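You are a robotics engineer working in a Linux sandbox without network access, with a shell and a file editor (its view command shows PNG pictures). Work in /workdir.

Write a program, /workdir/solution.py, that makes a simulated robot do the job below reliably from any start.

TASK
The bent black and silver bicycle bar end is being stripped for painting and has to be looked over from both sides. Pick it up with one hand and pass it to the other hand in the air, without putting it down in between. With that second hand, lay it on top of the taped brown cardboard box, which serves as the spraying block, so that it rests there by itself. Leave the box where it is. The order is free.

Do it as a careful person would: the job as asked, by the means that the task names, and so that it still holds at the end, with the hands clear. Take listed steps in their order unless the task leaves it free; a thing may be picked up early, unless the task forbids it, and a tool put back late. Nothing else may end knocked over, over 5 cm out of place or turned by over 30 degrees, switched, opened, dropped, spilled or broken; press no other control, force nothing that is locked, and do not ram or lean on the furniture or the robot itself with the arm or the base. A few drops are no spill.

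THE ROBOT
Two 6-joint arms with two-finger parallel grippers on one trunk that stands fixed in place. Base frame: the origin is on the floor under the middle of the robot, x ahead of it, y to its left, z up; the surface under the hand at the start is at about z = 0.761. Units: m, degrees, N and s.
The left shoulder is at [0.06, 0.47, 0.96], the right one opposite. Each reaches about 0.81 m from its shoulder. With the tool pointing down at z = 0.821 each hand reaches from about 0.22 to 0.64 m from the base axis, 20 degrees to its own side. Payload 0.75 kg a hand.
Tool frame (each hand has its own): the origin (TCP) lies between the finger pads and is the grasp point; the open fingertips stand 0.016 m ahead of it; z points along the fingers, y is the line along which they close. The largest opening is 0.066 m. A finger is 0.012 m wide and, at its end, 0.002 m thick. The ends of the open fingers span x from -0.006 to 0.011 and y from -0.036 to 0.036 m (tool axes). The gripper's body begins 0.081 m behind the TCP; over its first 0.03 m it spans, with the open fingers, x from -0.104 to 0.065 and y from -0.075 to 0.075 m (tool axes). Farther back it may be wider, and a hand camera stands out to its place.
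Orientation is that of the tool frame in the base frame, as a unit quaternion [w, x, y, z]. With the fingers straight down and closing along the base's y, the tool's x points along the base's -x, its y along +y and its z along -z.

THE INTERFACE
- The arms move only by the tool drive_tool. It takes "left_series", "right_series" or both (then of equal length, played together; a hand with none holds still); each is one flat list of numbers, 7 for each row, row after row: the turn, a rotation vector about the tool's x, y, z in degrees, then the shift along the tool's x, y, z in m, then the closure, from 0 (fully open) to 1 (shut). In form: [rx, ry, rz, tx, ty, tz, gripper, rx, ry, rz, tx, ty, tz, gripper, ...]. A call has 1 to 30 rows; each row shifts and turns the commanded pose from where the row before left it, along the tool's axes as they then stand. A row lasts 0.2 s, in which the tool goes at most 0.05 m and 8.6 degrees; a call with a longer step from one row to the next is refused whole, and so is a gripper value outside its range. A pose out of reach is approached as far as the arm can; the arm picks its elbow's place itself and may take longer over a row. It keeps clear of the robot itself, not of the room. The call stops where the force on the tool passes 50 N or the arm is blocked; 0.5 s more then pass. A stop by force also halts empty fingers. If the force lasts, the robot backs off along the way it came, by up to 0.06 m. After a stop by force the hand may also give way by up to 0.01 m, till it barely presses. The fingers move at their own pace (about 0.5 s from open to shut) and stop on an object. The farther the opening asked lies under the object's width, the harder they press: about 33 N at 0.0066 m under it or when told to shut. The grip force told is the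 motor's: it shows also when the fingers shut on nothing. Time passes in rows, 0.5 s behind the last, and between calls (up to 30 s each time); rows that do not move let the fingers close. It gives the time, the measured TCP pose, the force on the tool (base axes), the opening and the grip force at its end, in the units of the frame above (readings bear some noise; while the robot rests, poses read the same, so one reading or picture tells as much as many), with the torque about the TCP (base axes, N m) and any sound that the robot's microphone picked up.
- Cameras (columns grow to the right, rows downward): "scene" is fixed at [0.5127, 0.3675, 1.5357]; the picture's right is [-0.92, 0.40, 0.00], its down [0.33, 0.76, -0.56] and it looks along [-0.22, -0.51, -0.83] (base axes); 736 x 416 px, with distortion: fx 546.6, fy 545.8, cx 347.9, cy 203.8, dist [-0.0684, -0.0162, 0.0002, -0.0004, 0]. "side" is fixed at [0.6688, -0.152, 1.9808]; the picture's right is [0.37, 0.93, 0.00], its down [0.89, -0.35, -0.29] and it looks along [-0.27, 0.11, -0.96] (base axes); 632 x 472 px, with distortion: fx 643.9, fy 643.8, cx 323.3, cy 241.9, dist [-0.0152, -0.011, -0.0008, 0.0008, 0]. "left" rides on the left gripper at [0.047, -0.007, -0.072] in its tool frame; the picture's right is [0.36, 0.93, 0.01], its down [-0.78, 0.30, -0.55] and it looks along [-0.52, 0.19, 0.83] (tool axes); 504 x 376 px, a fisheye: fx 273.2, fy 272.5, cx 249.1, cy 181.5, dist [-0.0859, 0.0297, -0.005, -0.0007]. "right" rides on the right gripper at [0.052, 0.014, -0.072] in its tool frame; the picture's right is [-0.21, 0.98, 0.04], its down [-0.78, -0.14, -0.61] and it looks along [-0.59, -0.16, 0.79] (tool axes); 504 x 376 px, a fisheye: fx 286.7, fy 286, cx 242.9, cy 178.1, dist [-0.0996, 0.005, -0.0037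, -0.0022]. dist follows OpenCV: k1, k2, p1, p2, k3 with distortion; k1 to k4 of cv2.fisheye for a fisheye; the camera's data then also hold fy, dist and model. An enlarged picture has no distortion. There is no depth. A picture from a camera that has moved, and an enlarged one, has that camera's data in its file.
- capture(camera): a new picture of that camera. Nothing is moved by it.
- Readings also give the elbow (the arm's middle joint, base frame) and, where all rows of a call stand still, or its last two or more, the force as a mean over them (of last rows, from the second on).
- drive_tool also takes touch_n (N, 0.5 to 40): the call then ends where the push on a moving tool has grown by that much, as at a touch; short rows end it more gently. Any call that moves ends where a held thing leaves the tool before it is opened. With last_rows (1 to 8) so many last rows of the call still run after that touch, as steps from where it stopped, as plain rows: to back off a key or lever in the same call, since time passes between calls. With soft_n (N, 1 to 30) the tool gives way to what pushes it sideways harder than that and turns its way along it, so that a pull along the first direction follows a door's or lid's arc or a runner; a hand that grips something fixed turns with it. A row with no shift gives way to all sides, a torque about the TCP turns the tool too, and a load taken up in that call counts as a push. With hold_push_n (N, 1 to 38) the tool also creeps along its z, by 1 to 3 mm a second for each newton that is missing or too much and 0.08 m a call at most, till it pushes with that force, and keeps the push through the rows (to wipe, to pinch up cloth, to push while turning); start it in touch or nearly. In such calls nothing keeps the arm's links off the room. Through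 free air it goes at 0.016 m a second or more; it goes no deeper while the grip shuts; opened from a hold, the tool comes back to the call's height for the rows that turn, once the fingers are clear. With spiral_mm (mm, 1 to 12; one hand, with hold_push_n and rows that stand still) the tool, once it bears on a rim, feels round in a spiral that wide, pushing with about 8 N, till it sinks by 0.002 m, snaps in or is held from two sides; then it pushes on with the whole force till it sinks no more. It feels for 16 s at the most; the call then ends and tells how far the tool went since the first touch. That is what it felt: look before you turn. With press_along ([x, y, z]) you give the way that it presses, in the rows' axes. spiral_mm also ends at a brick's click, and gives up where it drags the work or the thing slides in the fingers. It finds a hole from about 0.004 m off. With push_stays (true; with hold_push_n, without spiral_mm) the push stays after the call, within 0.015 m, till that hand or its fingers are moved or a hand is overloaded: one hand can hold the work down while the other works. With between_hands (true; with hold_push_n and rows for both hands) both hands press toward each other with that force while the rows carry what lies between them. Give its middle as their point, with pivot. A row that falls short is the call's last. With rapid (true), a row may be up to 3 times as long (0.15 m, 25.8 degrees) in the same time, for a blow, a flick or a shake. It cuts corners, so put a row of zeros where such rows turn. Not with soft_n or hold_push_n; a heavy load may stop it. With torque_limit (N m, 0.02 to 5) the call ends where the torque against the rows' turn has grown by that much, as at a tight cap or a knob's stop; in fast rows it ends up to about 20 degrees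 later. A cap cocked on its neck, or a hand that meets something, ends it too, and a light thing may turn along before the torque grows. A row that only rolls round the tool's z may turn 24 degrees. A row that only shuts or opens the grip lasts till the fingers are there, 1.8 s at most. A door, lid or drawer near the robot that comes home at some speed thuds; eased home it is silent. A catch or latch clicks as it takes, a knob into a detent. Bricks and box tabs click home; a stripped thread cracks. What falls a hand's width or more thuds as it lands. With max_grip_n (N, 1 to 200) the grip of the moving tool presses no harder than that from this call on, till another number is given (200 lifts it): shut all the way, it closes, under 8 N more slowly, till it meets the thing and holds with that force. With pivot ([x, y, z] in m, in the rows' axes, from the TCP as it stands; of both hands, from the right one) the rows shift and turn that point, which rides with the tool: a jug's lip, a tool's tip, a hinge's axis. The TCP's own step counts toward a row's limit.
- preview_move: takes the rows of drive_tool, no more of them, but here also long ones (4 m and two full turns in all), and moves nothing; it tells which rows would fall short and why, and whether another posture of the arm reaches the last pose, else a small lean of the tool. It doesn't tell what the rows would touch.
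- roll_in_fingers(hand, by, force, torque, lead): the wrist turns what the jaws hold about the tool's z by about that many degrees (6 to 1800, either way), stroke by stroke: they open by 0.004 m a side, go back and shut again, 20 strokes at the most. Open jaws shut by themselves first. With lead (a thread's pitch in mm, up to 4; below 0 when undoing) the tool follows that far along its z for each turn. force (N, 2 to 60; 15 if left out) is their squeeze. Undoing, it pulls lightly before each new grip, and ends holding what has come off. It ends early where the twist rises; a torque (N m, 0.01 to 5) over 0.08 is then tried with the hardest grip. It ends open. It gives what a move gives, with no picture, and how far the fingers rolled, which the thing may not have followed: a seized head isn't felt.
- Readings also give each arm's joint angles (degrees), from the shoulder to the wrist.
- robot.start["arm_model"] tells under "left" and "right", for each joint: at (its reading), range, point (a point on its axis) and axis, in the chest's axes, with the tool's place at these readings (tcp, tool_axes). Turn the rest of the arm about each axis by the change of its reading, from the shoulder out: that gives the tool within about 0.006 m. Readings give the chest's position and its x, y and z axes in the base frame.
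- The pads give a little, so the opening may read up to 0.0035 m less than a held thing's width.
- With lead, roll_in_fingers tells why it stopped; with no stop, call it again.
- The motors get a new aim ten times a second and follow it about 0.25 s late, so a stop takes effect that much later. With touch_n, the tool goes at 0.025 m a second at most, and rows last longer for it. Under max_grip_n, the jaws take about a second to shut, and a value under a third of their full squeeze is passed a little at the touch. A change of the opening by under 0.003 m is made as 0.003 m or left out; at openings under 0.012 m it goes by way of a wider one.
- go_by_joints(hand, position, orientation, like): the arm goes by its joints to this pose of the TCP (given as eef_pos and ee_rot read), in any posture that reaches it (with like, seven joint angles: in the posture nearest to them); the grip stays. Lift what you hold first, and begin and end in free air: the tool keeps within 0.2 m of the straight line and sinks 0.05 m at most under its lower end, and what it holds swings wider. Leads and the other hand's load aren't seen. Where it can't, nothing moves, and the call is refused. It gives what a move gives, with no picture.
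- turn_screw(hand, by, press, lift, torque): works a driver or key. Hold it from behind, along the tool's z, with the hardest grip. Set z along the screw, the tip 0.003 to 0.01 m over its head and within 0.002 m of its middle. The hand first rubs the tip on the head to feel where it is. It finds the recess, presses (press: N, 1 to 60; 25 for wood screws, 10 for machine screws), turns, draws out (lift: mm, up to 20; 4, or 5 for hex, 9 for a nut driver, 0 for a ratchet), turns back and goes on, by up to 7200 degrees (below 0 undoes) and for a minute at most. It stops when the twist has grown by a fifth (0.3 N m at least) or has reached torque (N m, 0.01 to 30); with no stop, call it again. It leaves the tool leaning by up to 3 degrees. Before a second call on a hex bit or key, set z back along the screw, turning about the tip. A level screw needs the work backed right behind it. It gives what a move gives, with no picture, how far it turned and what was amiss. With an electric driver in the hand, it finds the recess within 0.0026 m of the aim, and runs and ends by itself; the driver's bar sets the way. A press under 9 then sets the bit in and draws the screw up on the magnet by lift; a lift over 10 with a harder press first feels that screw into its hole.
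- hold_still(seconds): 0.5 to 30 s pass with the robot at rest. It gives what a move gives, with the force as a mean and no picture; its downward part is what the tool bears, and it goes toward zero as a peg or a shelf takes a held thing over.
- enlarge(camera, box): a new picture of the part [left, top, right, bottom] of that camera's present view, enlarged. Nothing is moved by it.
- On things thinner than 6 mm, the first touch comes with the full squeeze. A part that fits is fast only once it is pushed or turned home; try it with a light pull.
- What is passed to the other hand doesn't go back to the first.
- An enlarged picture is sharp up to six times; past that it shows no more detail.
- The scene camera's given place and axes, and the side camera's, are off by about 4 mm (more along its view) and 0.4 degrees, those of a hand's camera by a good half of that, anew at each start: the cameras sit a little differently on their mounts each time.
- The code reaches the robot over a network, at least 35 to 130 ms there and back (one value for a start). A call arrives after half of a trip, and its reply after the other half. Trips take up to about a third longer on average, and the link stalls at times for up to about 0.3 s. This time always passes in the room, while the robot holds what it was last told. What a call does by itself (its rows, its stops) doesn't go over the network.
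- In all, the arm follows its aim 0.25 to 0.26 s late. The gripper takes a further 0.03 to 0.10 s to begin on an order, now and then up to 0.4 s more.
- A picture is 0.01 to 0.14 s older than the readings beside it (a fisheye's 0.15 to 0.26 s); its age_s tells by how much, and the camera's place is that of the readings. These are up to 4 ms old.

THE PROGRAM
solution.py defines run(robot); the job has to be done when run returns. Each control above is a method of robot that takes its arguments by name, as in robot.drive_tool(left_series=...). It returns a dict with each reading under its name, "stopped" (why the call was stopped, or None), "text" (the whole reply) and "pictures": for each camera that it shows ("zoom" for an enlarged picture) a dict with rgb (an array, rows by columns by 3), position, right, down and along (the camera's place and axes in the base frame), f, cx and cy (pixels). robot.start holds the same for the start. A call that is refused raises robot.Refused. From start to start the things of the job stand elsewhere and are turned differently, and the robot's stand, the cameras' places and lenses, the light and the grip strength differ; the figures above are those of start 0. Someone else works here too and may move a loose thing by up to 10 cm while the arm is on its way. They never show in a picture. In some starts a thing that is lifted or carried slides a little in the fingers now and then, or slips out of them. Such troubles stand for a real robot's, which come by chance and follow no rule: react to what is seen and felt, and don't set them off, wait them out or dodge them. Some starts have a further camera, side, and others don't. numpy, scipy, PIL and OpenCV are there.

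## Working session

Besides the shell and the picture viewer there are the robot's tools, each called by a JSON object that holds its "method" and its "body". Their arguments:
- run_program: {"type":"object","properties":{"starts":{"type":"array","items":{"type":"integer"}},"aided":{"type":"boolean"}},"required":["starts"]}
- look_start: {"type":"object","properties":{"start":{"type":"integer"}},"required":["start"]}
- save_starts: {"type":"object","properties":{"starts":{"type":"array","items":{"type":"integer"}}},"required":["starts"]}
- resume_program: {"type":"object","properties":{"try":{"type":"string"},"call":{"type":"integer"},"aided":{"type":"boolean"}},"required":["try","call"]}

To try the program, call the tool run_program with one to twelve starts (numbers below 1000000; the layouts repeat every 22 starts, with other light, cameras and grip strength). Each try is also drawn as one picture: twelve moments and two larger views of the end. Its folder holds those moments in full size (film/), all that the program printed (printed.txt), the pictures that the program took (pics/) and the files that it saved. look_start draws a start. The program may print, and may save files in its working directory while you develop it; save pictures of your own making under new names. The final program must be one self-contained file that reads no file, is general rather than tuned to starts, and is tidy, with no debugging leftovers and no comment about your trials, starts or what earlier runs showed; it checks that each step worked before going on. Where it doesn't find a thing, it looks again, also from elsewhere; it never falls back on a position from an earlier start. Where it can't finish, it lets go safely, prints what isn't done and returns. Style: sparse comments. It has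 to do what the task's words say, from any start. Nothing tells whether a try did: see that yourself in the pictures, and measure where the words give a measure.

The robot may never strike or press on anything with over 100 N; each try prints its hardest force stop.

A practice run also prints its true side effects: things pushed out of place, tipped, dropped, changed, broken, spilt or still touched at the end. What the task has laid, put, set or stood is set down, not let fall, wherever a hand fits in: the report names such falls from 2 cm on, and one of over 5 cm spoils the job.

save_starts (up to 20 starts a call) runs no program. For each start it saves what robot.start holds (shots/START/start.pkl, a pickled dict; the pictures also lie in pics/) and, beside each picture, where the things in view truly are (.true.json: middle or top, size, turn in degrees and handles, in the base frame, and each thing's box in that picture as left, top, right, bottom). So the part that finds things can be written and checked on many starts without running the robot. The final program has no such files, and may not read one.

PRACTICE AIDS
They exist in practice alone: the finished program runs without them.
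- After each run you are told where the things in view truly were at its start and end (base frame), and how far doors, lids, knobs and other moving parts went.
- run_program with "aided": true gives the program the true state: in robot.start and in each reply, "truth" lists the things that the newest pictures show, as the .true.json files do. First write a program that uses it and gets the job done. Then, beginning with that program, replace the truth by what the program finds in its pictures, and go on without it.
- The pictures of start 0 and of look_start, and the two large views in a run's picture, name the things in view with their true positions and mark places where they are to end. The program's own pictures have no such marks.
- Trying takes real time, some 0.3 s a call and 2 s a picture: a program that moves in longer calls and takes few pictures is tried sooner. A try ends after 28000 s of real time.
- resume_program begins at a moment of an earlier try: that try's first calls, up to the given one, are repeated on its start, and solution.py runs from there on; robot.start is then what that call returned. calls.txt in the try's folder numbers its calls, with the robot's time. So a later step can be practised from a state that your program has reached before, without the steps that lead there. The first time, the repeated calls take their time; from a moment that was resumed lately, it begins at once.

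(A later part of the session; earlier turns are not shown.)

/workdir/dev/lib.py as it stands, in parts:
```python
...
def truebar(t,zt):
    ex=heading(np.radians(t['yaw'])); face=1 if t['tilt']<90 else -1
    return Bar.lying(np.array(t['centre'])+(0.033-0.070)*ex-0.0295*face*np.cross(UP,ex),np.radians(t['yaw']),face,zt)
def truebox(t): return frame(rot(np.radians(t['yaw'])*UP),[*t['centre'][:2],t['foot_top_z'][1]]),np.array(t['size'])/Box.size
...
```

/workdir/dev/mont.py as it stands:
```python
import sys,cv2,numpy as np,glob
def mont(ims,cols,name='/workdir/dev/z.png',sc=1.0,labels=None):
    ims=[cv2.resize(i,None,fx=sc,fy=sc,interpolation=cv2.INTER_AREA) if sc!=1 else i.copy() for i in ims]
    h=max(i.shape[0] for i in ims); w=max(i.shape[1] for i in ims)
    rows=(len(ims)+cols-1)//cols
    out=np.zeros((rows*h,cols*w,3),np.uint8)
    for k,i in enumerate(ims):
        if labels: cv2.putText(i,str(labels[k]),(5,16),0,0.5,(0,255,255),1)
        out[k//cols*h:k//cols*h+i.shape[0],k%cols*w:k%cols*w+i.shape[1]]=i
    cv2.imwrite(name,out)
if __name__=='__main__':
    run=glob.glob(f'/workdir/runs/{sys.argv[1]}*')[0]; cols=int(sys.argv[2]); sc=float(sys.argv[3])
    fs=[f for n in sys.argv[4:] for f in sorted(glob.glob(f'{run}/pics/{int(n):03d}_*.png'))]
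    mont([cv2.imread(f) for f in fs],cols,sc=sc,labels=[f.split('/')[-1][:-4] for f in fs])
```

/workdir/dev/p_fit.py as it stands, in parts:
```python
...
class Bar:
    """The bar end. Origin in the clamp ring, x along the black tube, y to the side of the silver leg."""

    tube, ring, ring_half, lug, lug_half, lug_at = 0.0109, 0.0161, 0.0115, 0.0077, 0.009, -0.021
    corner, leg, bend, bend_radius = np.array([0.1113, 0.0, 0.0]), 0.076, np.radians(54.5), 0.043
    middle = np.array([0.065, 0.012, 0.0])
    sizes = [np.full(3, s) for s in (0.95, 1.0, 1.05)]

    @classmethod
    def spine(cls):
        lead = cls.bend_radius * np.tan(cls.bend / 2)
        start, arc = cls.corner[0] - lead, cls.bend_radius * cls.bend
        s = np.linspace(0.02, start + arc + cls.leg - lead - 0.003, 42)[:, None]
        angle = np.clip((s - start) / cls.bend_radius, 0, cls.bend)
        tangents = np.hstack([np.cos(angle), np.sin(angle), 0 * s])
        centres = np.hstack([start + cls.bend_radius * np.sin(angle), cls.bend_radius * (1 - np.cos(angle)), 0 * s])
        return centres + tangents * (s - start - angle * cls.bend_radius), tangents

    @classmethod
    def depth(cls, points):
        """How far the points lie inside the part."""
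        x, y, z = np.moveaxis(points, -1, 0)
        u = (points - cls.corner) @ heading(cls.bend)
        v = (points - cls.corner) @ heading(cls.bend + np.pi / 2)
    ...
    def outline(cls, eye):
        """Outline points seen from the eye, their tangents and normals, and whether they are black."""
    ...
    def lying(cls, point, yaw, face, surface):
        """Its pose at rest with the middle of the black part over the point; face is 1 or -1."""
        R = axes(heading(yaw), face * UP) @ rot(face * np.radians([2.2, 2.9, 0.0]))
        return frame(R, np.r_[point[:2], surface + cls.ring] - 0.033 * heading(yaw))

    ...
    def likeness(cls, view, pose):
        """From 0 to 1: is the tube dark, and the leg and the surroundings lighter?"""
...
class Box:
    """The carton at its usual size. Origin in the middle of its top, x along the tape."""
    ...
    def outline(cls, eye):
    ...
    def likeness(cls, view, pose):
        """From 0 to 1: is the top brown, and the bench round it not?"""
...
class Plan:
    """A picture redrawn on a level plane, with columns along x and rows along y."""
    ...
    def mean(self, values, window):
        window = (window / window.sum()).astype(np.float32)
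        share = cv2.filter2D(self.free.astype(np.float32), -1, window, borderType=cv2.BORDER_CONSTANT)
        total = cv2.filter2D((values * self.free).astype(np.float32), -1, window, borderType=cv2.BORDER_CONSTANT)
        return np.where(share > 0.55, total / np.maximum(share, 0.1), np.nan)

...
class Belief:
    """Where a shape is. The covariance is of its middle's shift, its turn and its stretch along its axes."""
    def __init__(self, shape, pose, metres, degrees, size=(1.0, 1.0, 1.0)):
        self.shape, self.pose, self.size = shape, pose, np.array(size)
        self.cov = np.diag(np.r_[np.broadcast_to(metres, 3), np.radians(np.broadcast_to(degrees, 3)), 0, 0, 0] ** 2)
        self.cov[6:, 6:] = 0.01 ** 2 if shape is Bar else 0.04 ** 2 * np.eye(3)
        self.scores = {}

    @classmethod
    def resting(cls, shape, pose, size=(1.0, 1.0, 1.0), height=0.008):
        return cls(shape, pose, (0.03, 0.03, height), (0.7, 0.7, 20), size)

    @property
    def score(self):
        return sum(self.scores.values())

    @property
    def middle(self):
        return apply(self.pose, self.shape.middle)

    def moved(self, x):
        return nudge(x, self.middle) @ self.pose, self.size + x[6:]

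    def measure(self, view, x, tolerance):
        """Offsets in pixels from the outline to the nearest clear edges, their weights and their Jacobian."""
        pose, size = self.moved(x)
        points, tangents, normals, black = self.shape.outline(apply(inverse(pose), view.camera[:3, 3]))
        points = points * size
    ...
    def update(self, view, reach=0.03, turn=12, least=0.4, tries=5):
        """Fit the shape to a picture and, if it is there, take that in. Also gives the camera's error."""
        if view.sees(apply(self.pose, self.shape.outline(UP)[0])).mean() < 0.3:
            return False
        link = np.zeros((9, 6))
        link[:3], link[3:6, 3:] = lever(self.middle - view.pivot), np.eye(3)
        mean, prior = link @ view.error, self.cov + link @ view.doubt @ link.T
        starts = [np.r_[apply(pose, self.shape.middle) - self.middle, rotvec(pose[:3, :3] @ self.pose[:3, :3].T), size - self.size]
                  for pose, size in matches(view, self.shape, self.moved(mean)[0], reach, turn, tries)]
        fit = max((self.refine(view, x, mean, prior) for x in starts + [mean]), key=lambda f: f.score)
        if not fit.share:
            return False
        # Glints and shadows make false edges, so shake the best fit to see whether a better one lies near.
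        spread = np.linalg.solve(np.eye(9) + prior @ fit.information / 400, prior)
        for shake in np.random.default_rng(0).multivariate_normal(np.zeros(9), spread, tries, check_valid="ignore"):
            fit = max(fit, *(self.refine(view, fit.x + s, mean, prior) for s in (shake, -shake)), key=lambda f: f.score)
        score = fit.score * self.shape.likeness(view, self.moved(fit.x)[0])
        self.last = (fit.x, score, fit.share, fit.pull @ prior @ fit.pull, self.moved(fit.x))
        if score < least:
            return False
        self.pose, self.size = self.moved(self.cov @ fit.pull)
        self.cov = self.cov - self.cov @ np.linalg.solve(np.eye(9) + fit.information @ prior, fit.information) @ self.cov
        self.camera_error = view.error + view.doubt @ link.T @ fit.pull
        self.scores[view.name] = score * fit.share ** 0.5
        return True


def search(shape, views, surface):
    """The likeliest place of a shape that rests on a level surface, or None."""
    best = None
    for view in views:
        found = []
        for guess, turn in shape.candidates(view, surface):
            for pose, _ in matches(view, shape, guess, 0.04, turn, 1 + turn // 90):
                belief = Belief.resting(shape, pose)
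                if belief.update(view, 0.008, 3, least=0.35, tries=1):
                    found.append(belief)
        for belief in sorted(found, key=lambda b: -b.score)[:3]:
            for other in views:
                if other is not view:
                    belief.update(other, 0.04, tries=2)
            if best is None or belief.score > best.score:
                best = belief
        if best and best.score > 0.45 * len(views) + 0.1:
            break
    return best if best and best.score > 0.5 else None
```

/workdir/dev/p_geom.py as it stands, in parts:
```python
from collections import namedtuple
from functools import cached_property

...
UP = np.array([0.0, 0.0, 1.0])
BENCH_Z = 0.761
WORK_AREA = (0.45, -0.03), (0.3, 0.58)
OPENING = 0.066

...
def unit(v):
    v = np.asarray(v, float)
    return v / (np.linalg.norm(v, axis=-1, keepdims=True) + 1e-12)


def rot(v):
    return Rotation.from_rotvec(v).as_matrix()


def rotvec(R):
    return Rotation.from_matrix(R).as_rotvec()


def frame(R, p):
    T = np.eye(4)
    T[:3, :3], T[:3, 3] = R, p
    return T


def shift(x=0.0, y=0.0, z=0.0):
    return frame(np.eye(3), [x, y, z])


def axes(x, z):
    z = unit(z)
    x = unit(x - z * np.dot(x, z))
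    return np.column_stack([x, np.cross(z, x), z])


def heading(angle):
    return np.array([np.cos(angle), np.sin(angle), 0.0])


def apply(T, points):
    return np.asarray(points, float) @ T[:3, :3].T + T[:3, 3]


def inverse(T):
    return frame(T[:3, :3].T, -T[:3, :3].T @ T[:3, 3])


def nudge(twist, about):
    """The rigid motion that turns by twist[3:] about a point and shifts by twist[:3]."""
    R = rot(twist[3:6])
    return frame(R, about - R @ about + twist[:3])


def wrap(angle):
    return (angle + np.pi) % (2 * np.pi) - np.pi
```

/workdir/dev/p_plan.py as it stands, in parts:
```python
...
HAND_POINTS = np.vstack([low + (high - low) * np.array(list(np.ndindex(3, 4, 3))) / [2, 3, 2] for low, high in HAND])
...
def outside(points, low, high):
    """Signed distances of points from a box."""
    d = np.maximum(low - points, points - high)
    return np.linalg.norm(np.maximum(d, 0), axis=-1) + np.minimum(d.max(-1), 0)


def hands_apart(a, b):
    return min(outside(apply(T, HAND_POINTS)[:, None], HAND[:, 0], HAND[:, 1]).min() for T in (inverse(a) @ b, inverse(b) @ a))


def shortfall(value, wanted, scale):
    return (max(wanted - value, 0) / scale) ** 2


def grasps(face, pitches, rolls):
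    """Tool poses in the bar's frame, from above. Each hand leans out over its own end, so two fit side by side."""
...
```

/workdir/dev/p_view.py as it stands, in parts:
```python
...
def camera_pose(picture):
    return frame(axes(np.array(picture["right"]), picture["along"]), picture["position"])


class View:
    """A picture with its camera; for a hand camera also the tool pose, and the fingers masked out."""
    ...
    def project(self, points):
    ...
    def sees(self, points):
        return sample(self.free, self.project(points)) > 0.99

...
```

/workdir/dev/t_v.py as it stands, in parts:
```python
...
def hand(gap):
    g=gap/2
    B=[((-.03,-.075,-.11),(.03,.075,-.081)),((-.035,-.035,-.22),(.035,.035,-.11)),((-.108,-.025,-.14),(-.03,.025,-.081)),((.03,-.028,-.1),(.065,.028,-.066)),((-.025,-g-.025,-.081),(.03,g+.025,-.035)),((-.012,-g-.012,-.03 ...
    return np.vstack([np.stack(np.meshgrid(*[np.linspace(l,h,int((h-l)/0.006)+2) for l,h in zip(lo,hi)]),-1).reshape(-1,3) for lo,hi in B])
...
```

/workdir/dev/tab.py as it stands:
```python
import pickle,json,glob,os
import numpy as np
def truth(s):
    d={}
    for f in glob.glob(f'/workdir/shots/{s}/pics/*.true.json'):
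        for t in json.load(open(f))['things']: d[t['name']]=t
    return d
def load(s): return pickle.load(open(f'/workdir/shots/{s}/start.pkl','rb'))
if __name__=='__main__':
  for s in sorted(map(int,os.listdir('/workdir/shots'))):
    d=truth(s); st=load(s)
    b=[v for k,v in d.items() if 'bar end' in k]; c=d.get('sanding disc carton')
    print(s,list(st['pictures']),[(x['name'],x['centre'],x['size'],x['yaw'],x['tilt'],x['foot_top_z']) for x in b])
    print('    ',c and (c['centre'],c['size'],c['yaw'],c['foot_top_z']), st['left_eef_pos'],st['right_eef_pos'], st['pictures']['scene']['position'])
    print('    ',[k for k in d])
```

```bash
cd /workdir; cat > dev/p_arm.py <<'E'


# --------------------------------------------------------------------- arms

class Mishap(Exception):
    """A step didn't work, and may be tried again."""


class Arm:
    """One arm: its kinematics, its commanded pose, its camera and its moves."""

    def __init__(self, job, name):
        self.job, self.name = job, name
        self.side = 1 if name == "left" else -1
        model = job.state["arm_model"][name]
        self.used = [i for i, a in enumerate(model["axis"]) if np.linalg.norm(a) > 0.5]
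        self.at = np.radians(model["at"])[self.used]
        self.range = np.radians(model["range"])[self.used]
        self.points = np.array(model["point"])[self.used] + job.state["chest position"]
        self.axes = unit(np.array(model["axis"])[self.used])
        self.tool = frame(axes(np.array(model["tool_axes"][0]), model["tool_axes"][2]),
                          np.add(model["tcp"], job.state["chest position"]))
        self.mount = inverse(self.pose) @ camera_pose(job.state["pictures"][name])
        self.aim = self.pose
        self.closure = 0.0
        self.error = np.zeros(6)  # shift and turn from the hand's true pose to its reading
        self.held = None  # the bar end's pose in the tool frame

    @property
    def pose(self):
        w, x, y, z = self.job.state[self.name + "_ee_rot"]
        return frame(Rotation.from_quat([x, y, z, w]).as_matrix(), self.job.state[self.name + "_eef_pos"])

    @property
    def true_pose(self):
        return nudge(-self.error, self.pose[:3, 3]) @ self.pose

    @property
    def joints(self):
        return np.radians(self.job.state[self.name + "_joint angles"])[self.used]

    @property
    def gap(self):
        return self.job.state[self.name + "_finger_gap"]

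    @property
    def holds(self):
        return self.held is not None and self.gap > Bar.tube

    def as_read(self, pose):
        return nudge(self.error, pose[:3, 3]) @ pose

    def view(self, picture=None):
        if picture is None:
            self.job.call("hold_still", seconds=0.5)
            picture = self.job.call("capture", camera=self.name)["pictures"][self.name]
        return View(self.name, picture, self.mount, self.gap, self.error)

    def solve(self, goal, q):
        """Joint angles near q that reach the goal, whatever their limits; None if there are none."""
        for _ in range(25):
            T, pivots, directions = np.eye(4), [], []
            for p, a, R in zip(self.points, self.axes, rot(self.axes * (q - self.at)[:, None])):
                pivots.append(apply(T, p))
                directions.append(T[:3, :3] @ a)
                T = T @ frame(R, p - R @ p)
            T = T @ self.tool
            error = np.r_[goal[:3, 3] - T[:3, 3], rotvec(goal[:3, :3] @ T[:3, :3].T)]
            if np.abs(error).max() < 3e-4:
                return q
            J = np.hstack([np.cross(directions, T[:3, 3] - np.array(pivots)), directions]).T
            step = np.linalg.solve(J.T @ J + 1e-5 * np.eye(6), J.T @ error)
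            q = q + step * min(1.0, 0.3 / np.abs(step).max())
        return None

    def leeway(self, q):
        return min((q - self.range[:, 0]).min(), (self.range[:, 1] - q).min())

    def route(self, stops, stride=0.025, turn=7.0):
        """Poses on straight lines through the stops, turning about the vertical whichever way the wrist allows,
        and the last joint angles; None for both if the arm can't follow."""
        route, q = [self.aim], self.joints
        for goal in stops:
            start = route[-1]
            change, way = goal[:3, :3] @ start[:3, :3].T, goal[:3, 3] - start[:3, 3]
            short = np.arctan2(change[1, 0] - change[0, 1], change[0, 0] + change[1, 1])
            lean = rotvec(rot(-short * UP) @ change)
            for yaw in (short, short - np.copysign(2 * np.pi, short)):
                n = int(max(np.linalg.norm(way) / stride, np.degrees(np.hypot(np.linalg.norm(lean), yaw)) / turn)) + 1
                poses, joints = [], q
                for t in np.arange(1, n + 1) / n:
                    poses.append(frame(rot(t * yaw * UP) @ rot(t * lean) @ start[:3, :3], start[:3, 3] + t * way))
                    joints = self.solve(poses[-1], joints)
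                    if joints is None or self.leeway(joints) < 0:
                        break
                else:
                    route, q = route + poses, joints
                    break
            else:
                return None, None
        return route, q

    def overreach(self, goal):
        """By how much the wrist would lie beyond an easy reach, and the way from it to the shoulder."""
        back = self.points[1] - apply(goal @ inverse(self.tool), self.points[4])
        span = np.linalg.norm(self.points[[1, 4]] - self.points[2], axis=1).sum()
        return np.linalg.norm(back) - (span - 0.02), unit(back * [1, 1, 0])

    def within_reach(self, goal):
        excess, back = self.overreach(goal)
        return self.within_roll(shift(*(max(excess, 0) * back)) @ goal)

    def within_roll(self, goal):
        """The goal, turned a little if it lies in the gap between the wrist's two roll limits."""
        q = self.solve(goal, self.joints)
        if q is None:
            return goal
        limit = self.range[5, 1] - np.radians(5)
        roll = q[5] if abs(q[5]) < limit + np.radians(16) and abs(q[5] - self.joints[5]) < 0.5 else wrap(q[5])
        excess = (roll - np.clip(roll, -limit, limit)) * np.sign(self.axes[5] @ self.tool[:3, 2])
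        return goal @ frame(rot(-excess * UP), [0, 0, 0])

    def drive(self, rows):
        series = [float(v) for row in rows for v in (*row, self.closure)]
        return self.job.call("drive_tool", **{self.name + "_series": series})

    def follow(self, route):
        for i in range(0, len(route) - 1, 30):
            part = route[i:i + 31]
            steps = [inverse(a) @ b for a, b in zip(part, part[1:])]
            self.aim = part[-1]
            reply = self.drive([(*np.degrees(rotvec(s[:3, :3])), *s[:3, 3]) for s in steps])
            if reply["stopped"] or "out of reach" in reply["text"]:
                self.aim = self.pose
                raise Mishap(f"the {self.name} hand stopped: {reply['stopped'] or 'out of reach'}")

    def move(self, *stops, stride=0.025):
        route, _ = self.route(stops, stride)
        if route is None:
            raise Mishap(f"the {self.name} hand can't reach {np.round(stops[-1][:3, 3], 3)}")
        self.follow(route)

    def step(self, goal):
        """Move slowly by what the reading lacks to the goal, which takes up the sag and lag of the joints."""
        now = self.pose
        lag = np.clip(rotvec(self.aim[:3, :3] @ now[:3, :3].T), -0.05, 0.05)
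        self.move(frame(rot(lag) @ goal[:3, :3], self.aim[:3, 3] + goal[:3, 3] - now[:3, 3]), stride=0.007)

    def settle(self, goal, tolerance=0.003):
        for _ in range(4):
            if (np.abs(goal[:3, 3] - self.pose[:3, 3]) < tolerance).all():
                break
            self.step(goal)

    def touch_down(self, goal, beyond):
        """Sink till the hand bears on something, or is that far beyond the goal; tells whether it bears."""
        self.settle(shift(z=0.022) @ goal, (0.003, 0.003, 0.008))
        heights = [self.pose[2, 3]]
        while heights[-1] > goal[2, 3] - beyond and len(heights) < 30:
            self.move(shift(z=-0.003) @ self.aim)
            heights.append(self.pose[2, 3])
            push = self.job.state[self.name + "_contact_force"][2]
            if len(heights) > 2 and heights[-3] - heights[-1] < 0.0015 and push > 8 or push > 16:
                self.move(shift(z=0.012) @ self.aim)
                return True
        return False

    def grip(self, closure):
        self.closure = closure
        self.drive([np.zeros(6)] * 3)

    def take(self, grasp):
        self.grip(1.0)
        if abs(self.gap - 2 * Bar.tube) > 0.005:
            raise Mishap(f"the {self.name} hand didn't get hold of the bar end")
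        self.held = inverse(grasp.pose)

    def let_go(self):
        self.held = None
        self.grip(0.2)
E
cat > dev/p_job.py <<'E'


# ------------------------------------------------------------------ the job

def face_of(pose):
    return 1 if pose[2, 2] > 0 else -1


def differ(a, b, metres, degrees):
    return np.linalg.norm(a[:3, 3] - b[:3, 3]) > metres or np.linalg.norm(rotvec(a[:3, :3] @ b[:3, :3].T)) > np.radians(degrees)


def partner(first, face):
    """The most upright grasp that leaves room for the first hand, whose pose is given in the bar's frame."""
    return min(((g.pitch / 22) ** 2 + (g.roll / 13) ** 2 + shortfall(hands_apart(first, g.pose), 0.028, 0.004), g)
               for g in grasps(face, (15, 20, 25, 30, 35), (-18, -12, -6, 0, 9, 18)))


class Job:
    def __init__(self, robot):
        self.robot, self.state = robot, dict(robot.start)
        self.arms = self.left, self.right = Arm(self, "left"), Arm(self, "right")
        pictures = robot.start["pictures"]
        self.fixed = [View(name, pictures[name]) for name in ("scene", "side") if name in pictures]
        self.views = self.fixed + [arm.view(pictures[arm.name]) for arm in self.arms]
        self.bar = self.box = self.front = None
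        self.passed = self.laid = False

    def call(self, control, **arguments):
        try:
            reply = getattr(self.robot, control)(**arguments)
        except self.robot.Refused as refusal:
            raise Mishap(f"{control} was refused: {refusal}")
        self.state.update(reply)
        return reply

    # ---- looking

    @property
    def bench(self):
        return self.box.middle[2] - Box.size[2] * self.box.size[2]

    def fixed_views(self):
        return [View(v.name, self.call("capture", camera=v.name)["pictures"][v.name]) for v in self.fixed]

    def close_ups(self, point):
        for view in self.fixed:
            if view.sees(point):
                half = 0.15 * view.picture["f"] / np.linalg.norm(point - view.pivot)
                corners = np.clip(view.project(point) + [[-half], [half]], 0, [view.width, view.height])
                reply = self.call("enlarge", camera=view.name, box=[int(c) for c in corners.ravel()])
                yield View(view.name, reply["pictures"]["zoom"])

    def sight(self, arm, belief, view=None, **options):
        """Find the thing with a hand's camera, which also tells how that hand's readings are off."""
        seen = belief.update(view or arm.view(), **options)
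        if seen:
            arm.error = belief.errors[arm.name]
        return seen

    def check_hold(self, arm):
        """See how the bar end sits in the fingers now; gives the view."""
        view = arm.view()
        if not arm.holds:
            raise Mishap(f"the bar end slipped out of the {arm.name} hand")
        play = np.kron(np.eye(2), view.tool[:3, :3]) * np.r_[0.01, 0.0025, 0.007, np.radians([7, 10, 4])]
        inside = copy(view)
        inside.error, inside.doubt = np.zeros(6), play @ play.T
        belief = Belief(Bar, view.tool @ arm.held, 0, 0, self.bar.size)
        if belief.update(inside, reach=0.02, turn=3):
            arm.held = inverse(view.tool) @ nudge(belief.errors[arm.name], view.pivot) @ belief.pose
        return view

    def survey(self):
        """Find the box and the bar end, if need be from other places of the hands."""
        for places in ((), (0.34, -0.34), (0.1, -0.34), (0.55, -0.08), (0.34, -0.55)):
            for arm, y in zip(self.arms, places):
                self.park(arm, y)
            views, self.views = self.views or self.fixed_views() + [arm.view() for arm in self.arms], None
            self.box = search(Box, views, BENCH_Z) or self.box
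            if self.box:
                self.bar = self.find_bar(views)
                self.front = self.front or self.find_front(views)
                if self.bar:
                    return
        raise Mishap("the bar end isn't to be seen" if self.box else "the box isn't to be seen")

    def find_bar(self, views):
        """It may lie on the bench or on the box, or lean against something."""
        top, best = self.box.middle[2], None
        places = [(self.bench, 0.7), (top, 2.0)]
        for surface, lean in (places[::-1] if self.laid else places) + [((self.bench + top) / 2, 15.0)]:
            bar = search(Bar, views, surface, lean)
            if bar and (best is None or bar.score > best.score):
                best = bar
            if best and best.sure:
                break
        return best

    def find_front(self, views):
        """How far ahead the room is free: up to the handles of the green dust extractor."""
        edges = []
        for view in views:
            if view.tool is not None:
                plan = Plan(view, np.array([0.7, -0.2, self.bench]), (0.3, 0.45), 0.005)
                red, green, blue = np.moveaxis(plan.log - view.bench_colour, -1, 0)
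                mask = (green - red > 0.18) & (green - blue > 0.1) & plan.free
                mask = cv2.morphologyEx(mask.astype(np.uint8), cv2.MORPH_OPEN, np.ones((5, 5), np.uint8)) > 0
                if mask.sum() > 200:
                    edges.append(np.percentile(plan.points[mask][:, 0], 1))
        return max(min(edges, default=0.0), self.box.middle[0] + 0.09) - 0.045

    # ---- planning

    def room(self, points):
        """How far the points stay from the bench, the box, the extractor and the robot's own platform."""
        x, _, z = points.T
        size = Box.size * self.box.size
        to_box = outside(apply(inverse(self.box.pose), points), size * [-0.5, -0.5, -1], size * [0.5, 0.5, 0])
        return np.min([z - self.bench - CLUTTER, to_box, self.front - x, np.maximum(x - PLATFORM_X, z - PLATFORM_Z)], axis=1)

    def way(self, arm, goal):
        """The roomiest route to the goal: straight, or with the turn made in the open. Gives its cost too."""
        points = HAND_POINTS if arm.held is None else np.vstack([HAND_POINTS, apply(arm.held, Bar.ends)])
        height = max(arm.aim[2, 3], goal[2, 3], self.box.middle[2] + 0.07)
        spot = [np.clip(self.front - 0.2, 0.3, 0.4), np.clip(goal[1, 3], -0.22, 0.22) + 0.08 * arm.side, height]
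        ways = [(np.inf, None)]
        for stops in ([goal], [arm.within_roll(frame(arm.aim[:3, :3], spot)), arm.within_roll(frame(goal[:3, :3], spot)), goal]):
            route, q = arm.route(stops)
            if route:
                room = self.room(np.vstack([apply(pose, points) for pose in route]))
                ways.append((shortfall(room, 0.02, 0.015) + shortfall(arm.leeway(q), 0.2, 0.1) + len(route) / 40, route))
        return min(ways, key=lambda w: w[0])

    def travel(self, arm, goal):
        route = self.way(arm, arm.within_reach(goal))[1]
        if route is None:
            raise Mishap(f"the {arm.name} hand finds no way to {np.round(goal[:3, 3], 3)}")
        arm.follow(route)

    def cheapest(self, options, further_cost):
        best, least = None, np.inf
        for cost, option in sorted(options, key=lambda o: o[0]):
            if cost >= least:
                break
            cost += further_cost(option)
            if cost < least:
                best, least = option, cost
        if best is None:
            raise Mishap("the place is out of reach")
        return best

    def choose_grasp(self, arm):
        face, options = face_of(self.bar.pose), []
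        for grasp in grasps(face, (-10, 0, 5, 10, 15, 20, 30), (-32, -24, -16, -8, 0, 8, 16, 24, 32)):
            goal = self.bar.pose @ grasp.pose
            excess = arm.overreach(shift(z=0.03) @ goal)[0]
            if excess < 0.008:
                cost = (grasp.pitch / 15) ** 2 + (grasp.roll / 6) ** 2 + shortfall(-excess, 0.005, 0.005)
                options.append((cost + shortfall(self.room(apply(goal, HAND_POINTS)), 0.02, 0.005), grasp))

        def further_cost(grasp):
            above = arm.within_reach(shift(z=0.12) @ self.bar.pose @ grasp.pose)
            if arm.route([above, arm.within_roll(self.bar.pose @ grasp.pose)])[0] is None:
                return np.inf
            return 0.0 if self.passed else partner(grasp.pose, face)[0]

        return self.cheapest(options, further_cost)

    def choose_rest(self):
        """The bar end's pose on the box, in the box's frame: well borne, and with room for the hand."""
        arm, options = self.right, []
        for yaw in np.radians(np.arange(0, 360, 10)):
            rest = Bar.lying(np.zeros(3), yaw, face_of(arm.pose @ arm.held), 0.0)
            feet = apply(rest, Bar.feet)[:, :2]
            margin = ((Box.size * self.box.size)[:2] - np.ptp(feet, axis=0)).min() / 2
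            rest = shift(*-(feet.min(0) + feet.max(0)) / 2) @ rest
            goal = self.box.pose @ rest @ inverse(arm.held)
            excess = arm.overreach(shift(z=0.03) @ goal)[0]
            if margin > -0.005 and excess < 0.008:
                room = self.room(apply(goal, HAND_POINTS))
                options.append((shortfall(margin, 0.018, 0.008) + shortfall(room, 0.03, 0.01) + shortfall(-excess, 0.01, 0.01), rest))
        return self.cheapest(options, lambda rest: self.way(
            arm, arm.within_reach(shift(z=0.06) @ self.box.pose @ rest @ inverse(arm.held)))[0])

    # ---- steps

    def park(self, arm, y):
        self.travel(arm, frame(axes(-heading(0), -UP), [0.3, y, BENCH_Z + 0.25]))

    def withdraw(self, arm):
        """Take an empty hand up from the work, and aside."""
        arm.let_go()
        rise = np.clip(self.bench + 0.24 - arm.pose[2, 3], 0.0, 0.12)
        arm.move(arm.within_reach(shift(z=rise) @ arm.aim @ shift(z=-0.02)), stride=0.012)
        if arm.side * arm.pose[1, 3] < 0.3:
            self.travel(arm, frame(arm.aim[:3, :3], [0.33, 0.3 * arm.side, self.bench + 0.24]))

    def pick(self, arm):
        other = self.left if arm is self.right else self.right
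        if other.side * (other.pose[1, 3] - self.bar.middle[1]) < 0.33 or other.side * other.pose[1, 3] < 0.28:
            self.park(other, other.side * max(0.34, other.side * self.bar.middle[1] + 0.33))
        grasp, planned = self.choose_grasp(arm), self.bar.pose
        goal = planned @ grasp.pose
        arm.closure = 0.3 if grasp.roll else 0.0
        self.travel(arm, shift(*(0.12 * UP + 0.03 * goal[:3, 0])) @ goal)
        self.bar.loosen()
        if not self.sight(arm, self.bar, reach=0.05) or differ(planned, self.bar.pose, 0.035, 15):
            raise Mishap("the bar end isn't where it was")
        arm.settle(arm.within_roll(arm.as_read(shift(z=0.05) @ self.bar.pose @ grasp.pose)), 0.008)
        if not self.sight(arm, self.bar, reach=0.02, turn=6):
            raise Mishap("the bar end isn't under the hand")
        goal = arm.within_roll(arm.as_read(self.bar.pose @ grasp.pose))
        arm.touch_down(goal, 0.008)
        if arm.pose[2, 3] > goal[2, 3] + 0.019:
            raise Mishap("the fingers came down on something")
        arm.take(grasp)
        arm.move(arm.within_reach(shift(z=max(self.bench + 0.14 - goal[2, 3], 0.07)) @ goal), stride=0.012)
        self.check_hold(arm)

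    def hand_over(self):
        left, right = self.arms
        face = face_of(left.pose @ left.held)
        grasp = partner(inverse(left.held), face)[1]
        level = axes(heading(0), face * UP)
        inward = level @ grasp.pose[:3, 0]
        R = rot((np.radians(115) - np.arctan2(inward[1], inward[0])) * UP) @ level
        spot = [np.clip(self.front - 0.16, 0.34, 0.42), np.clip(self.box.middle[1] + 0.2, 0.0, 0.05), self.bench + 0.13]
        self.travel(left, left.as_read(frame(R, spot - R @ Bar.middle) @ inverse(left.held)))
        self.check_hold(left)
        grasp = partner(inverse(left.held), face)[1]
        self.bar = Belief(Bar, left.true_pose @ left.held, 0.008, 6, self.bar.size)
        for view in self.close_ups(self.bar.middle):
            self.bar.update(view)

        def goal():
            return right.as_read(self.bar.pose @ grasp.pose)

        self.travel(right, shift(z=0.07) @ goal() @ shift(z=-0.03))
        for back in (0.04, 0.0, 0.0, 0.0, None):
            if not self.sight(right, self.bar):
                raise Mishap("the right hand doesn't see the bar end")
            if (np.abs((inverse(goal()) @ right.pose)[:3, 3]) < [0.006, 0.005, 0.004]).all():
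                break
            if back is None:
                raise Mishap("the right hand can't line up with the bar end")
            right.settle(goal() @ shift(z=-back))
        if not left.holds:
            raise Mishap("the bar end slipped out of the left hand")
        right.take(grasp)
        left.let_go()
        self.passed = right.holds
        self.withdraw(left)

    def lay(self):
        arm = self.right
        self.check_hold(arm)
        self.box.loosen()
        views = self.fixed_views()
        if not [view for view in views if self.box.update(view, least=0.6)]:
            self.box = search(Box, views, BENCH_Z) or self.box
        rest, planned = self.choose_rest(), self.box.pose

        def goal():
            return arm.within_roll(arm.as_read(self.box.pose @ rest @ inverse(arm.held)))

        self.travel(arm, shift(z=0.07) @ goal())
        self.box.loosen()
        if not self.sight(arm, self.box, self.check_hold(arm), reach=0.05) or differ(planned, self.box.pose, 0.035, 15):
            raise Mishap("the box isn't where it was")
        arm.settle(shift(z=0.03) @ goal(), 0.006)
        if not self.sight(arm, self.box, self.check_hold(arm), reach=0.02, turn=6):
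            raise Mishap("the box isn't under the hand")
        if not arm.touch_down(goal(), 0.02):
            raise Mishap("the bar end didn't meet the box")
        height = arm.pose[2, 3]
        for _ in range(10):
            arm.move(shift(z=0.004) @ arm.aim)
            if arm.pose[2, 3] > height + 0.001:
                break
        if not arm.holds:
            raise Mishap("the bar end slipped out of the right hand")
        self.laid = True
        self.withdraw(arm)

    def rests_on_box(self):
        feet = apply(inverse(self.box.pose) @ self.bar.pose, Bar.feet)
        return (np.abs(feet - Bar.tube * UP) < Box.size * self.box.size * [0.5, 0.5, 0] + 0.02).all()

    def do(self):
        for _ in range(12):
            try:
                if not (self.left.holds or self.right.holds):
                    self.survey()
                    if self.laid and self.rests_on_box():
                        return True
                    self.laid = False
                    self.pick(self.right if self.passed else self.left)
                if self.left.holds:
                    self.hand_over()
                self.lay()
            except Mishap as mishap:
                print(f"Trying again: {mishap}")
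                for arm in self.arms[::-1]:
                    if self.box and not arm.holds:
                        self.withdraw(arm)
        return False


def run(robot):
    job = Job(robot)
    print("Done." if job.do() else "Not done.")
E
python3 - <<'E'
s=open('/workdir/dev/p_fit.py').read()
s=s.replace('''    sizes = [np.full(3, s)''','''    feet = np.array([[0.0, 0.0, 0.0], corner, corner + 0.05 * heading(bend)])
    ends = np.array([[lug_at - lug, 0.0, 0.0], corner, corner + leg * heading(bend)])
    sizes = [np.full(3, s)''')
s=s.replace('''    @classmethod
    def resting(cls, shape, pose, size=(1.0, 1.0, 1.0), height=0.008):
        return cls(shape, pose, (0.03, 0.03, height), (0.7, 0.7, 20), size)

    @property
    def score(self):
        return sum(self.scores.values())
''','''    @property
    def score(self):
        return sum(self.scores.values())

    @property
    def sure(self):
        return sum(sorted(self.scores.values())[-2:]) > 1.2
''')
s=s.replace("self.scores = {}","self.scores, self.errors = {}, {}")
s=s.replace("self.camera_error =","self.errors[view.name] =")
s=s.replace('''    def moved(self, x):''','''    def loosen(self):
        """Allow for the thing having been moved on its surface."""
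        self.cov = self.cov + np.diag([0.03, 0.03, 0, 0, 0, 0.25, 0, 0, 0]) ** 2

    def moved(self, x):''')
s=s.replace('def search(shape, views, surface):','def search(shape, views, surface, lean=0.7):')
s=s.replace('that rests on a level surface, or None','that rests on a surface, leaning by about so many degrees; or None')
s=s.replace("Belief.resting(shape, pose)","Belief(shape, pose, (0.03, 0.03, 0.007 + 0.001 * lean), (lean, lean, 20))")
s=s.replace("best.score > 0.45 * len(views) + 0.1","best.sure")
s=s.replace(".mean() < 0.3:\n",".mean() < 0.15:\n")
open('/workdir/dev/p_fit.py','w').write(s)
s=open('/workdir/dev/p_geom.py').read()
s=s.replace("OPENING = 0.066","PLATFORM_X, PLATFORM_Z = 0.18, 0.833\nCLUTTER = 0.035").replace("from functools","from copy import copy\nfrom functools")
open('/workdir/dev/p_geom.py','w').write(s)
s=open('/workdir/dev/p_plan.py').read()
s=s.replace('''def shortfall(value, wanted, scale):
    return (max(wanted - value, 0) / scale) ** 2''','''def shortfall(values, wanted, scale):
    return float(np.sum((np.maximum(wanted - values, 0) / scale) ** 2))''')
open('/workdir/dev/p_plan.py','w').write(s)
E
cat > dev/t_dry.py <<'E'
# kinematic dry run with perfect perception
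from lib import *
from multiprocessing import Pool
class Fake:
    class Refused(Exception): pass
    def __init__(s,st): s.start=st
    def drive_tool(s,**k):
        h=list(k)[0].split('_')[0]; a=getattr(s.job,h); o=s.job.left if h=='right' else s.job.right; T=a.pose; q=a.joints
        for w in np.array(k[h+'_series']).reshape(-1,7):
            assert np.linalg.norm(w[:3])<8.6 and np.linalg.norm(w[3:6])<.05
            T=T@frame(rot(np.radians(w[:3])),w[3:6]); q=a.solve(T,q); s.rows+=1
            s.room=np.minimum(s.room,s.job.room(apply(T,HAND_POINTS))+[CLUTTER,0,s.door-0.04-s.job.front,0]); s.apart=min(s.apart,hands_apart(T,o.pose))
            if a.held is not None: s.far=min(s.far,s.door-apply(T@a.held,Bar.ends)[:,0].max())
        j=np.zeros(7); j[a.used]=np.degrees(q); x,y,z,ww=Rotation.from_matrix(T[:3,:3]).as_quat()
        return {h+'_ee_rot':[ww,x,y,z],h+'_eef_pos':T[:3,3],h+'_joint angles':j,h+'_finger_gap':max(0.022,0.066*(1-w[6])),'stopped':None,'text':''}
def one(s):
    T=truth(s); zt=T['sanding disc carton']['foot_top_z'][0]; r=Fake(load(s)); j=r.job=Job(r); r.rows=0; r.room=np.ones(4); r.apart=r.far=1
    r.door=(T.get('filter door') or truth(s+22)['filter door'])['centre'][0]
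    P,S=truebox(T['sanding disc carton']); j.box=Belief(Box,P,0.001,1,S); j.bar=Belief(Bar,truebar(T['left bar end'],zt),0.001,1); j.front=j.find_front(j.views)
    j.sight=lambda *a,**k:True; j.check_hold=lambda a:None; j.fixed_views=lambda:[]; j.close_ups=lambda p:[]
    out=[f'{s:2d}']
    def td(a,g,b): a.settle(g); return True
    Arm.touch_down=td
    def tk(a,g): a.grip(1); a.held=inverse(g.pose); out.append(f'{g.end[0]}{g.pitch}/{g.roll} q6={np.degrees(a.joints[5]):.0f} q5={np.degrees(a.joints[4]):.0f} ov={1000*a.overreach(a.pose)[0]:.0f}')
    Arm.take=tk
    cr=j.choose_rest
    def cr2():
        rest=cr(); f=apply(rest,Bar.feet)[:,:2]; x=(j.box.pose@rest@inverse(j.right.held))[:3,0]; out.append('margin %.0f hd %.0f'%(1000*((Box.size*S)[:2]/2-np.abs(f)).min(),np.degrees(np.arctan2(x[1],x[0])))); return rest
    j.choose_rest=cr2
    try:
        for f in (lambda:j.pick(j.left),j.hand_over,j.lay):
            t=time.time(); r.rows=0; f(); out.append(f'[{r.rows} {time.time()-t:.0f}s]')
    except Mishap as e: out.append('MISHAP '+str(e))
    return ' '.join(out)+' room %s apart %.0f far %.0f'%(np.round(1000*r.room).astype(int),1000*r.apart,1000*r.far)
if __name__=='__main__':
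  with Pool(2) as p:
    for o in p.imap(one,range(22)): print(o)
E
export OMP_NUM_THREADS=1; time python3 dev/t_dry.py
```

```text
 0 r5/0 q6=150 q5=53 ov=-93 [54 0s] l30/-12 q6=94 q5=44 ov=-106 [65 0s] margin 16 hd 107 [40 0s] room [ 46  30 139 135] apart 24 far 191
 1 r5/0 q6=-28 q5=73 ov=-23 [54 0s] l30/-12 q6=95 q5=45 ov=-100 [76 0s] margin 16 hd -6 [84 0s] room [45 33 33 97] apart 24 far 71
 2 r5/0 q6=170 q5=50 ov=-117 [62 0s] l30/-12 q6=99 q5=37 ov=-141 [68 0s] margin 15 hd 108 [40 0s] room [46 30  7 39] apart 24 far 19
 3 r5/0 q6=16 q5=54 ov=-112 [50 0s] l30/-12 q6=96 q5=45 ov=-99 [69 0s] margin 12 hd 127 [43 0s] room [ 47  32  30 135] apart 24 far 115
 4 r5/0 q6=163 q5=59 ov=-53 [56 0s] l30/-12 q6=87 q5=39 ov=-153 [65 0s] margin 14 hd 132 [40 0s] room [ 46  31  37 115] apart 24 far 92
 5 r5/0 q6=-51 q5=77 ov=-8 [53 0s] l30/-12 q6=88 q5=44 ov=-131 [78 0s] margin 13 hd 133 [41 0s] room [ 46  35  37 135] apart 25 far 137
 6 r5/0 q6=33 q5=52 ov=-124 [50 0s] l30/-12 q6=96 q5=44 ov=-105 [66 0s] margin 15 hd 77 [40 0s] room [47 29 21 83] apart 24 far 79
 7 l0/0 q6=-137 q5=63 ov=-42 [59 0s] r35/0 q6=94 q5=72 ov=-25 [62 0s] margin 17 hd 24 [43 0s] room [ 42  30  70 126] apart 27 far 87
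 8 r5/0 q6=-162 q5=63 ov=-43 [73 0s] l30/-12 q6=96 q5=43 ov=-106 [96 0s] margin 14 hd 91 [40 0s] room [46 31 13 51] apart 24 far 15
 9 r5/0 q6=-16 q5=69 ov=-37 [50 0s] l30/-12 q6=92 q5=44 ov=-113 [74 0s] margin 17 hd 103 [41 0s] room [ 45  29  55 135] apart 24 far 73
10 r5/0 q6=37 q5=54 ov=-97 [47 0s] l30/-12 q6=95 q5=44 ov=-100 [67 0s] margin 9 hd 91 [40 0s] room [46 34 67 44] apart 24 far 165
11 l0/0 q6=-92 q5=72 ov=-2 [61 0s] r35/0 q6=93 q5=70 ov=-36 [67 0s] margin -1 hd 27 [40 1s] room [41 31 63 58] apart 27 far 77
12 r10/0 q6=-162 q5=67 ov=-11 [70 0s] l25/-12 q6=95 q5=45 ov=-123 [106 0s] margin 14 hd 37 [74 0s] room [44 33 30 94] apart 26 far 42
13 r5/0 q6=155 q5=64 ov=-29 [55 0s] l30/-12 q6=86 q5=42 ov=-134 [66 0s] margin 11 hd 109 [39 0s] room [ 46  33  65 120] apart 25 far 86
14 l0/0 q6=-151 q5=54 ov=-95 [62 0s] r35/0 q6=93 q5=68 ov=-44 [64 0s] margin 10 hd 21 [44 0s] room [42 31 34 59] apart 27 far 113
15 l0/0 q6=-144 q5=45 ov=-153 [67 0s] r35/0 q6=92 q5=62 ov=-76 [64 0s] margin 8 hd 11 [87 1s] room [42 31 45 83] apart 27 far 35
16 r5/0 q6=-153 q5=55 ov=-98 [73 0s] l30/-12 q6=96 q5=45 ov=-98 [92 0s] margin 14 hd 91 [40 0s] room [ 46  31  46 135] apart 24 far 56
17 r5/0 q6=14 q5=67 ov=-45 [52 0s] l30/-12 q6=88 q5=44 ov=-130 [68 0s] margin 16 hd 134 [37 0s] room [ 45  33  51 135] apart 25 far 148
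18 r0/0 q6=-41 q5=75 ov=-4 [52 0s] l35/-18 q6=81 q5=32 ov=-159 [76 0s] margin 4 hd -5 [85 0s] room [46 38 59 96] apart 27 far 83
19 r5/0 q6=-32 q5=68 ov=-41 [46 0s] l30/-12 q6=87 q5=43 ov=-134 [79 0s] margin 12 hd 113 [42 0s] room [ 46  33  -2 131] apart 25 far 32
20 r5/0 q6=-17 q5=61 ov=-79 [52 0s] l30/-12 q6=94 q5=44 ov=-104 [74 0s] margin 16 hd 153 [40 0s] room [ 46  33  26 135] apart 24 far 129
21 r5/0 q6=-1 q5=63 ov=-63 [50 0s] l30/-12 q6=95 q5=45 ov=-102 [73 0s] margin 15 hd 124 [39 0s] room [ 46  31  88 128] apart 24 far 186
real	0m7.843s
user	0m13.357s
sys	0m0.862s
```

```bash
cd /workdir; cat > /tmp/a.py <<'E'
import sys; sys.path.insert(0,'/workdir/dev')
from t_dry import *
oc=Job.cheapest
def ch(self,options,f):
    if self.right.held is not None:
        for c,rest in options:
            g=self.box.pose@rest@inverse(self.right.held)
            if c<60: print(round(np.degrees(np.arctan2(g[1,0],g[0,0]))),round(c,1),round(f(rest),1),self.room(apply(g,HAND_POINTS)),self.front)
    return oc(self,options,f)
Job.cheapest=ch
print(one(19))
E
python3 /tmp/a.py
```

```text
113 7.6 2.7 [0.0455 0.0328 0.0033 0.2381] 0.585
123 20.9 6.1 [ 0.0455  0.0292 -0.0157  0.2602] 0.585
133 58.1 19.4 [ 0.0455  0.0307 -0.0454  0.2827] 0.585
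-47 40.2 13.4 [ 0.0455  0.0307 -0.0323  0.2696] 0.585
-37 19.7 4.6 [ 0.0455  0.0374 -0.0077  0.2361] 0.585
53 4.3 25.9 [0.0455 0.0331 0.0814 0.1441] 0.585
63 1.2 25.5 [0.0455 0.028  0.0747 0.1645] 0.585
73 0.1 24.4 [0.0455 0.0331 0.0652 0.1654] 0.585
83 0.6 21.4 [0.0455 0.0358 0.0512 0.1917] 0.585
93 1.1 17.0 [0.0455 0.0348 0.0335 0.2165] 0.585
103 2.9 9.3 [0.0455 0.0332 0.0162 0.2271] 0.585
19 r5/0 q6=-32 q5=68 ov=-41 [46 0s] l30/-12 q6=87 q5=43 ov=-134 [79 0s] margin 12 hd 113 [42 1s] room [ 46  33  -2 131] apart 25 far 32
```

```bash
cd /workdir; python3 - <<'E'
s=open('dev/p_job.py').read()
s=s.replace('''                room = self.room(np.vstack([apply(pose, points) for pose in route]))
                ways.append((shortfall(room, 0.02, 0.015) + shortfall(arm.leeway(q), 0.2, 0.1) + len(route) / 40, route))''','''                room = np.array([self.room(apply(pose, points)) for pose in route])
                squeeze = shortfall(room.min(0), np.minimum(room[[0, -1]].min(0), 0.025), 0.01)
                ways.append((squeeze + shortfall(arm.leeway(q), 0.2, 0.1) + len(route) / 40, route))''')
s=s.replace('''                room = self.room(apply(goal, HAND_POINTS))
                options.append((shortfall(margin, 0.018, 0.008) + shortfall(room, 0.03, 0.01) + shortfall(-excess, 0.01, 0.01), rest))''','''                cost = shortfall(margin, 0.018, 0.008) + shortfall(self.room(apply(goal, HAND_POINTS)), 0.03, 0.01)
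                cost += shortfall(self.front - apply(self.box.pose @ rest, Bar.ends)[:, 0], -0.01, 0.02)
                options.append((cost + shortfall(-excess, 0.01, 0.01), rest))''')
open('dev/p_job.py','w').write(s)
E
cat > dev/p_log.py <<'E'


import pickle as _pk, traceback as _tb
np.set_printoptions(precision=4, suppress=True, linewidth=200)
_run = run
_ims = []
_T = {}
class _Log:
    def __init__(s, robot): s.r = robot; s.start = robot.start; s.Refused = robot.Refused; s.log = [('start', {}, robot.start)]
    def __getattr__(s, n):
        def f(**k):
            r = getattr(s.r, n)(**k); s.log.append((n, k, r))
            if r.get('pictures'): _T.update({t['name']: t for t in r.get('truth') or []})
            if r.get('stopped') or r.get('heard'): print('   #', len(s.log) - 1, (r.get('stopped') or '')[:110], r.get('heard') or '')
            return r
        return f
def _draw(v,shape,pose,size,txt,out=300):
    P=shape.outline(apply(inverse(pose),v.camera[:3,3]))[0]*size; px=v.project(apply(pose,P)); ok=v.sees(apply(pose,P))
    q=np.clip(px,0,[v.width,v.height]); c=(q.min(0)+q.max(0))/2; h=max((q.max(0)-q.min(0)).max()*0.6,20); k=out/2/h
    im=cv2.warpAffine((255*(v.rgb[...,::-1]/255)**.7).astype('u1'),np.array([[k,0,out/2-k*c[0]],[0,k,out/2-k*c[1]]]),(out,out),flags=cv2.INTER_CUBIC)
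    for p,o in zip((px-c)*k+out/2,ok): cv2.circle(im,tuple(int(round(a*8)) for a in np.clip(p,-999,999)),7,(0,255,0) if o else (0,0,255),-1,cv2.LINE_AA,3)
    cv2.putText(im,txt,(3,out-6),0,0.45,(0,255,255),1); _ims.append(im)
_quiet=[0]
def _wrap(owner,name,after=None,before=None):
    old=owner[name] if isinstance(owner,dict) else getattr(owner,name)
    def new(*a,**k):
        if before: before(*a,**k)
        r=old(*a,**k)
        if after: after(r,*a,**k)
        return r
    owner.__setitem__(name,new) if isinstance(owner,dict) else setattr(owner,name,new)
def _n(): return len(_L.log)-1
def _six(e): return ' '.join('%.0f'%v for v in e[:3]*1000)+' | '+' '.join('%.1f'%v for v in np.degrees(e[3:6]))
def _pose(b): return '%s yaw %.0f tilt %.0f'%(np.round(apply(b.pose,[.07,.0295,0]) if b.shape is Bar else b.middle,3),np.degrees(np.arctan2(b.pose[1,0],b.pose[0,0])),np.degrees(np.arccos(min(b.pose[2,2],1))))
def _truth(shape):
    t=_T.get('left bar end' if shape is Bar else 'sanding disc carton'); return f"T {t['centre']} {t['yaw']} {t['tilt']}" if t else ''
_best=[None]
def _ref(f,b,view,*a):
    if _best[0] is None or f.score>_best[0][0].score: _best[0]=(f,b.moved(f.x))
def _upd(ok,b,view,*a,**k):
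    if _quiet[0]: return
    if _best[0] is None: print(_n(),' fit',b.shape.__name__,view.name,'unseen'); return
    f,(P,sz)=_best[0]; lk=b.shape.likeness(view,P)
    print(_n(),' fit',b.shape.__name__,view.name,'ok' if ok else 'FAIL','%.2f lk %.1f sh %.2f'%(f.score,lk,f.share),'err',_six(b.errors[view.name]) if ok else '',' ',_pose(b),_truth(b.shape))
    if view.tool is not None or view.picture.get('dist') is None: _draw(view,b.shape,P,sz,f'{_n()} {view.name} {f.score:.2f} {lk:.1f} {ok}')
def _srch(b,shape,views,surface,*a):
    _quiet[0]=0; print(_n(),'search',shape.__name__,'%.3f'%surface,a,b and (_pose(b),{k:round(float(v),2) for k,v in b.scores.items()}),_truth(shape))
_wrap(Belief,'refine',_ref); _wrap(Belief,'update',_upd,lambda *a,**k:_best.__setitem__(0,None))
_wrap(globals(),'search',_srch,lambda *a:_quiet.__setitem__(0,1))
def _st(a): return f"{a.name} {np.round(a.pose[:3,3],3)} F {a.job.state[a.name+'_contact_force']} gap {a.gap} t {a.job.state['time']}"
_wrap(Arm,'touch_down',lambda r,a,g,*b:print(_n(),'touch',r,'off',np.round(1000*(a.pose-g)[:3,3]),_st(a)))
_wrap(Arm,'take',lambda r,a,g:print(_n(),'took',g[:3],_st(a)))
_wrap(Arm,'settle',lambda r,a,g,*b:print(_n(),'  settle',a.name,np.round(1000*(a.pose-g)[:3,3]),np.round(np.degrees(rotvec(a.pose[:3,:3]@g[:3,:3].T)))))
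for _m in ('pick','hand_over','lay'): _wrap(Job,_m,None,lambda j,*a,_m=_m:print(_n(),'==',_m,'front %.3f bench %.3f t %.0f'%(j.front,j.bench,j.state['time'])))
def run(robot):
    global _L
    _L = _Log(robot); _T.update({t['name']: t for t in robot.start.get('truth') or []})
    import io, contextlib
    _o = io.StringIO()
    try:
        with contextlib.redirect_stdout(_o): _run(_L)
    except Exception: print(_tb.format_exc())
    _pk.dump(_L.log, open('log.pkl', 'wb'))
    open("out.txt", "w").write(_o.getvalue()); print("".join(l[:100].rstrip()+'\n' for l in _o.getvalue().splitlines(True) if l[0].isupper()))
    if _ims:
        _ims.extend([_ims[0]*0]*(-len(_ims)%5)); cv2.imwrite('fits.png',np.vstack([np.hstack(_ims[i:i+5]) for i in range(0,len(_ims),5)]))
E
cat > dev/build.sh <<'E'
cd /workdir/dev; cat p_geom.py p_view.py p_fit.py p_arm.py p_plan.py p_job.py $1 > ../solution.py; wc -l ../solution.py
E
sh dev/build.sh p_log.py
```

```text
1114 ../solution.py
```

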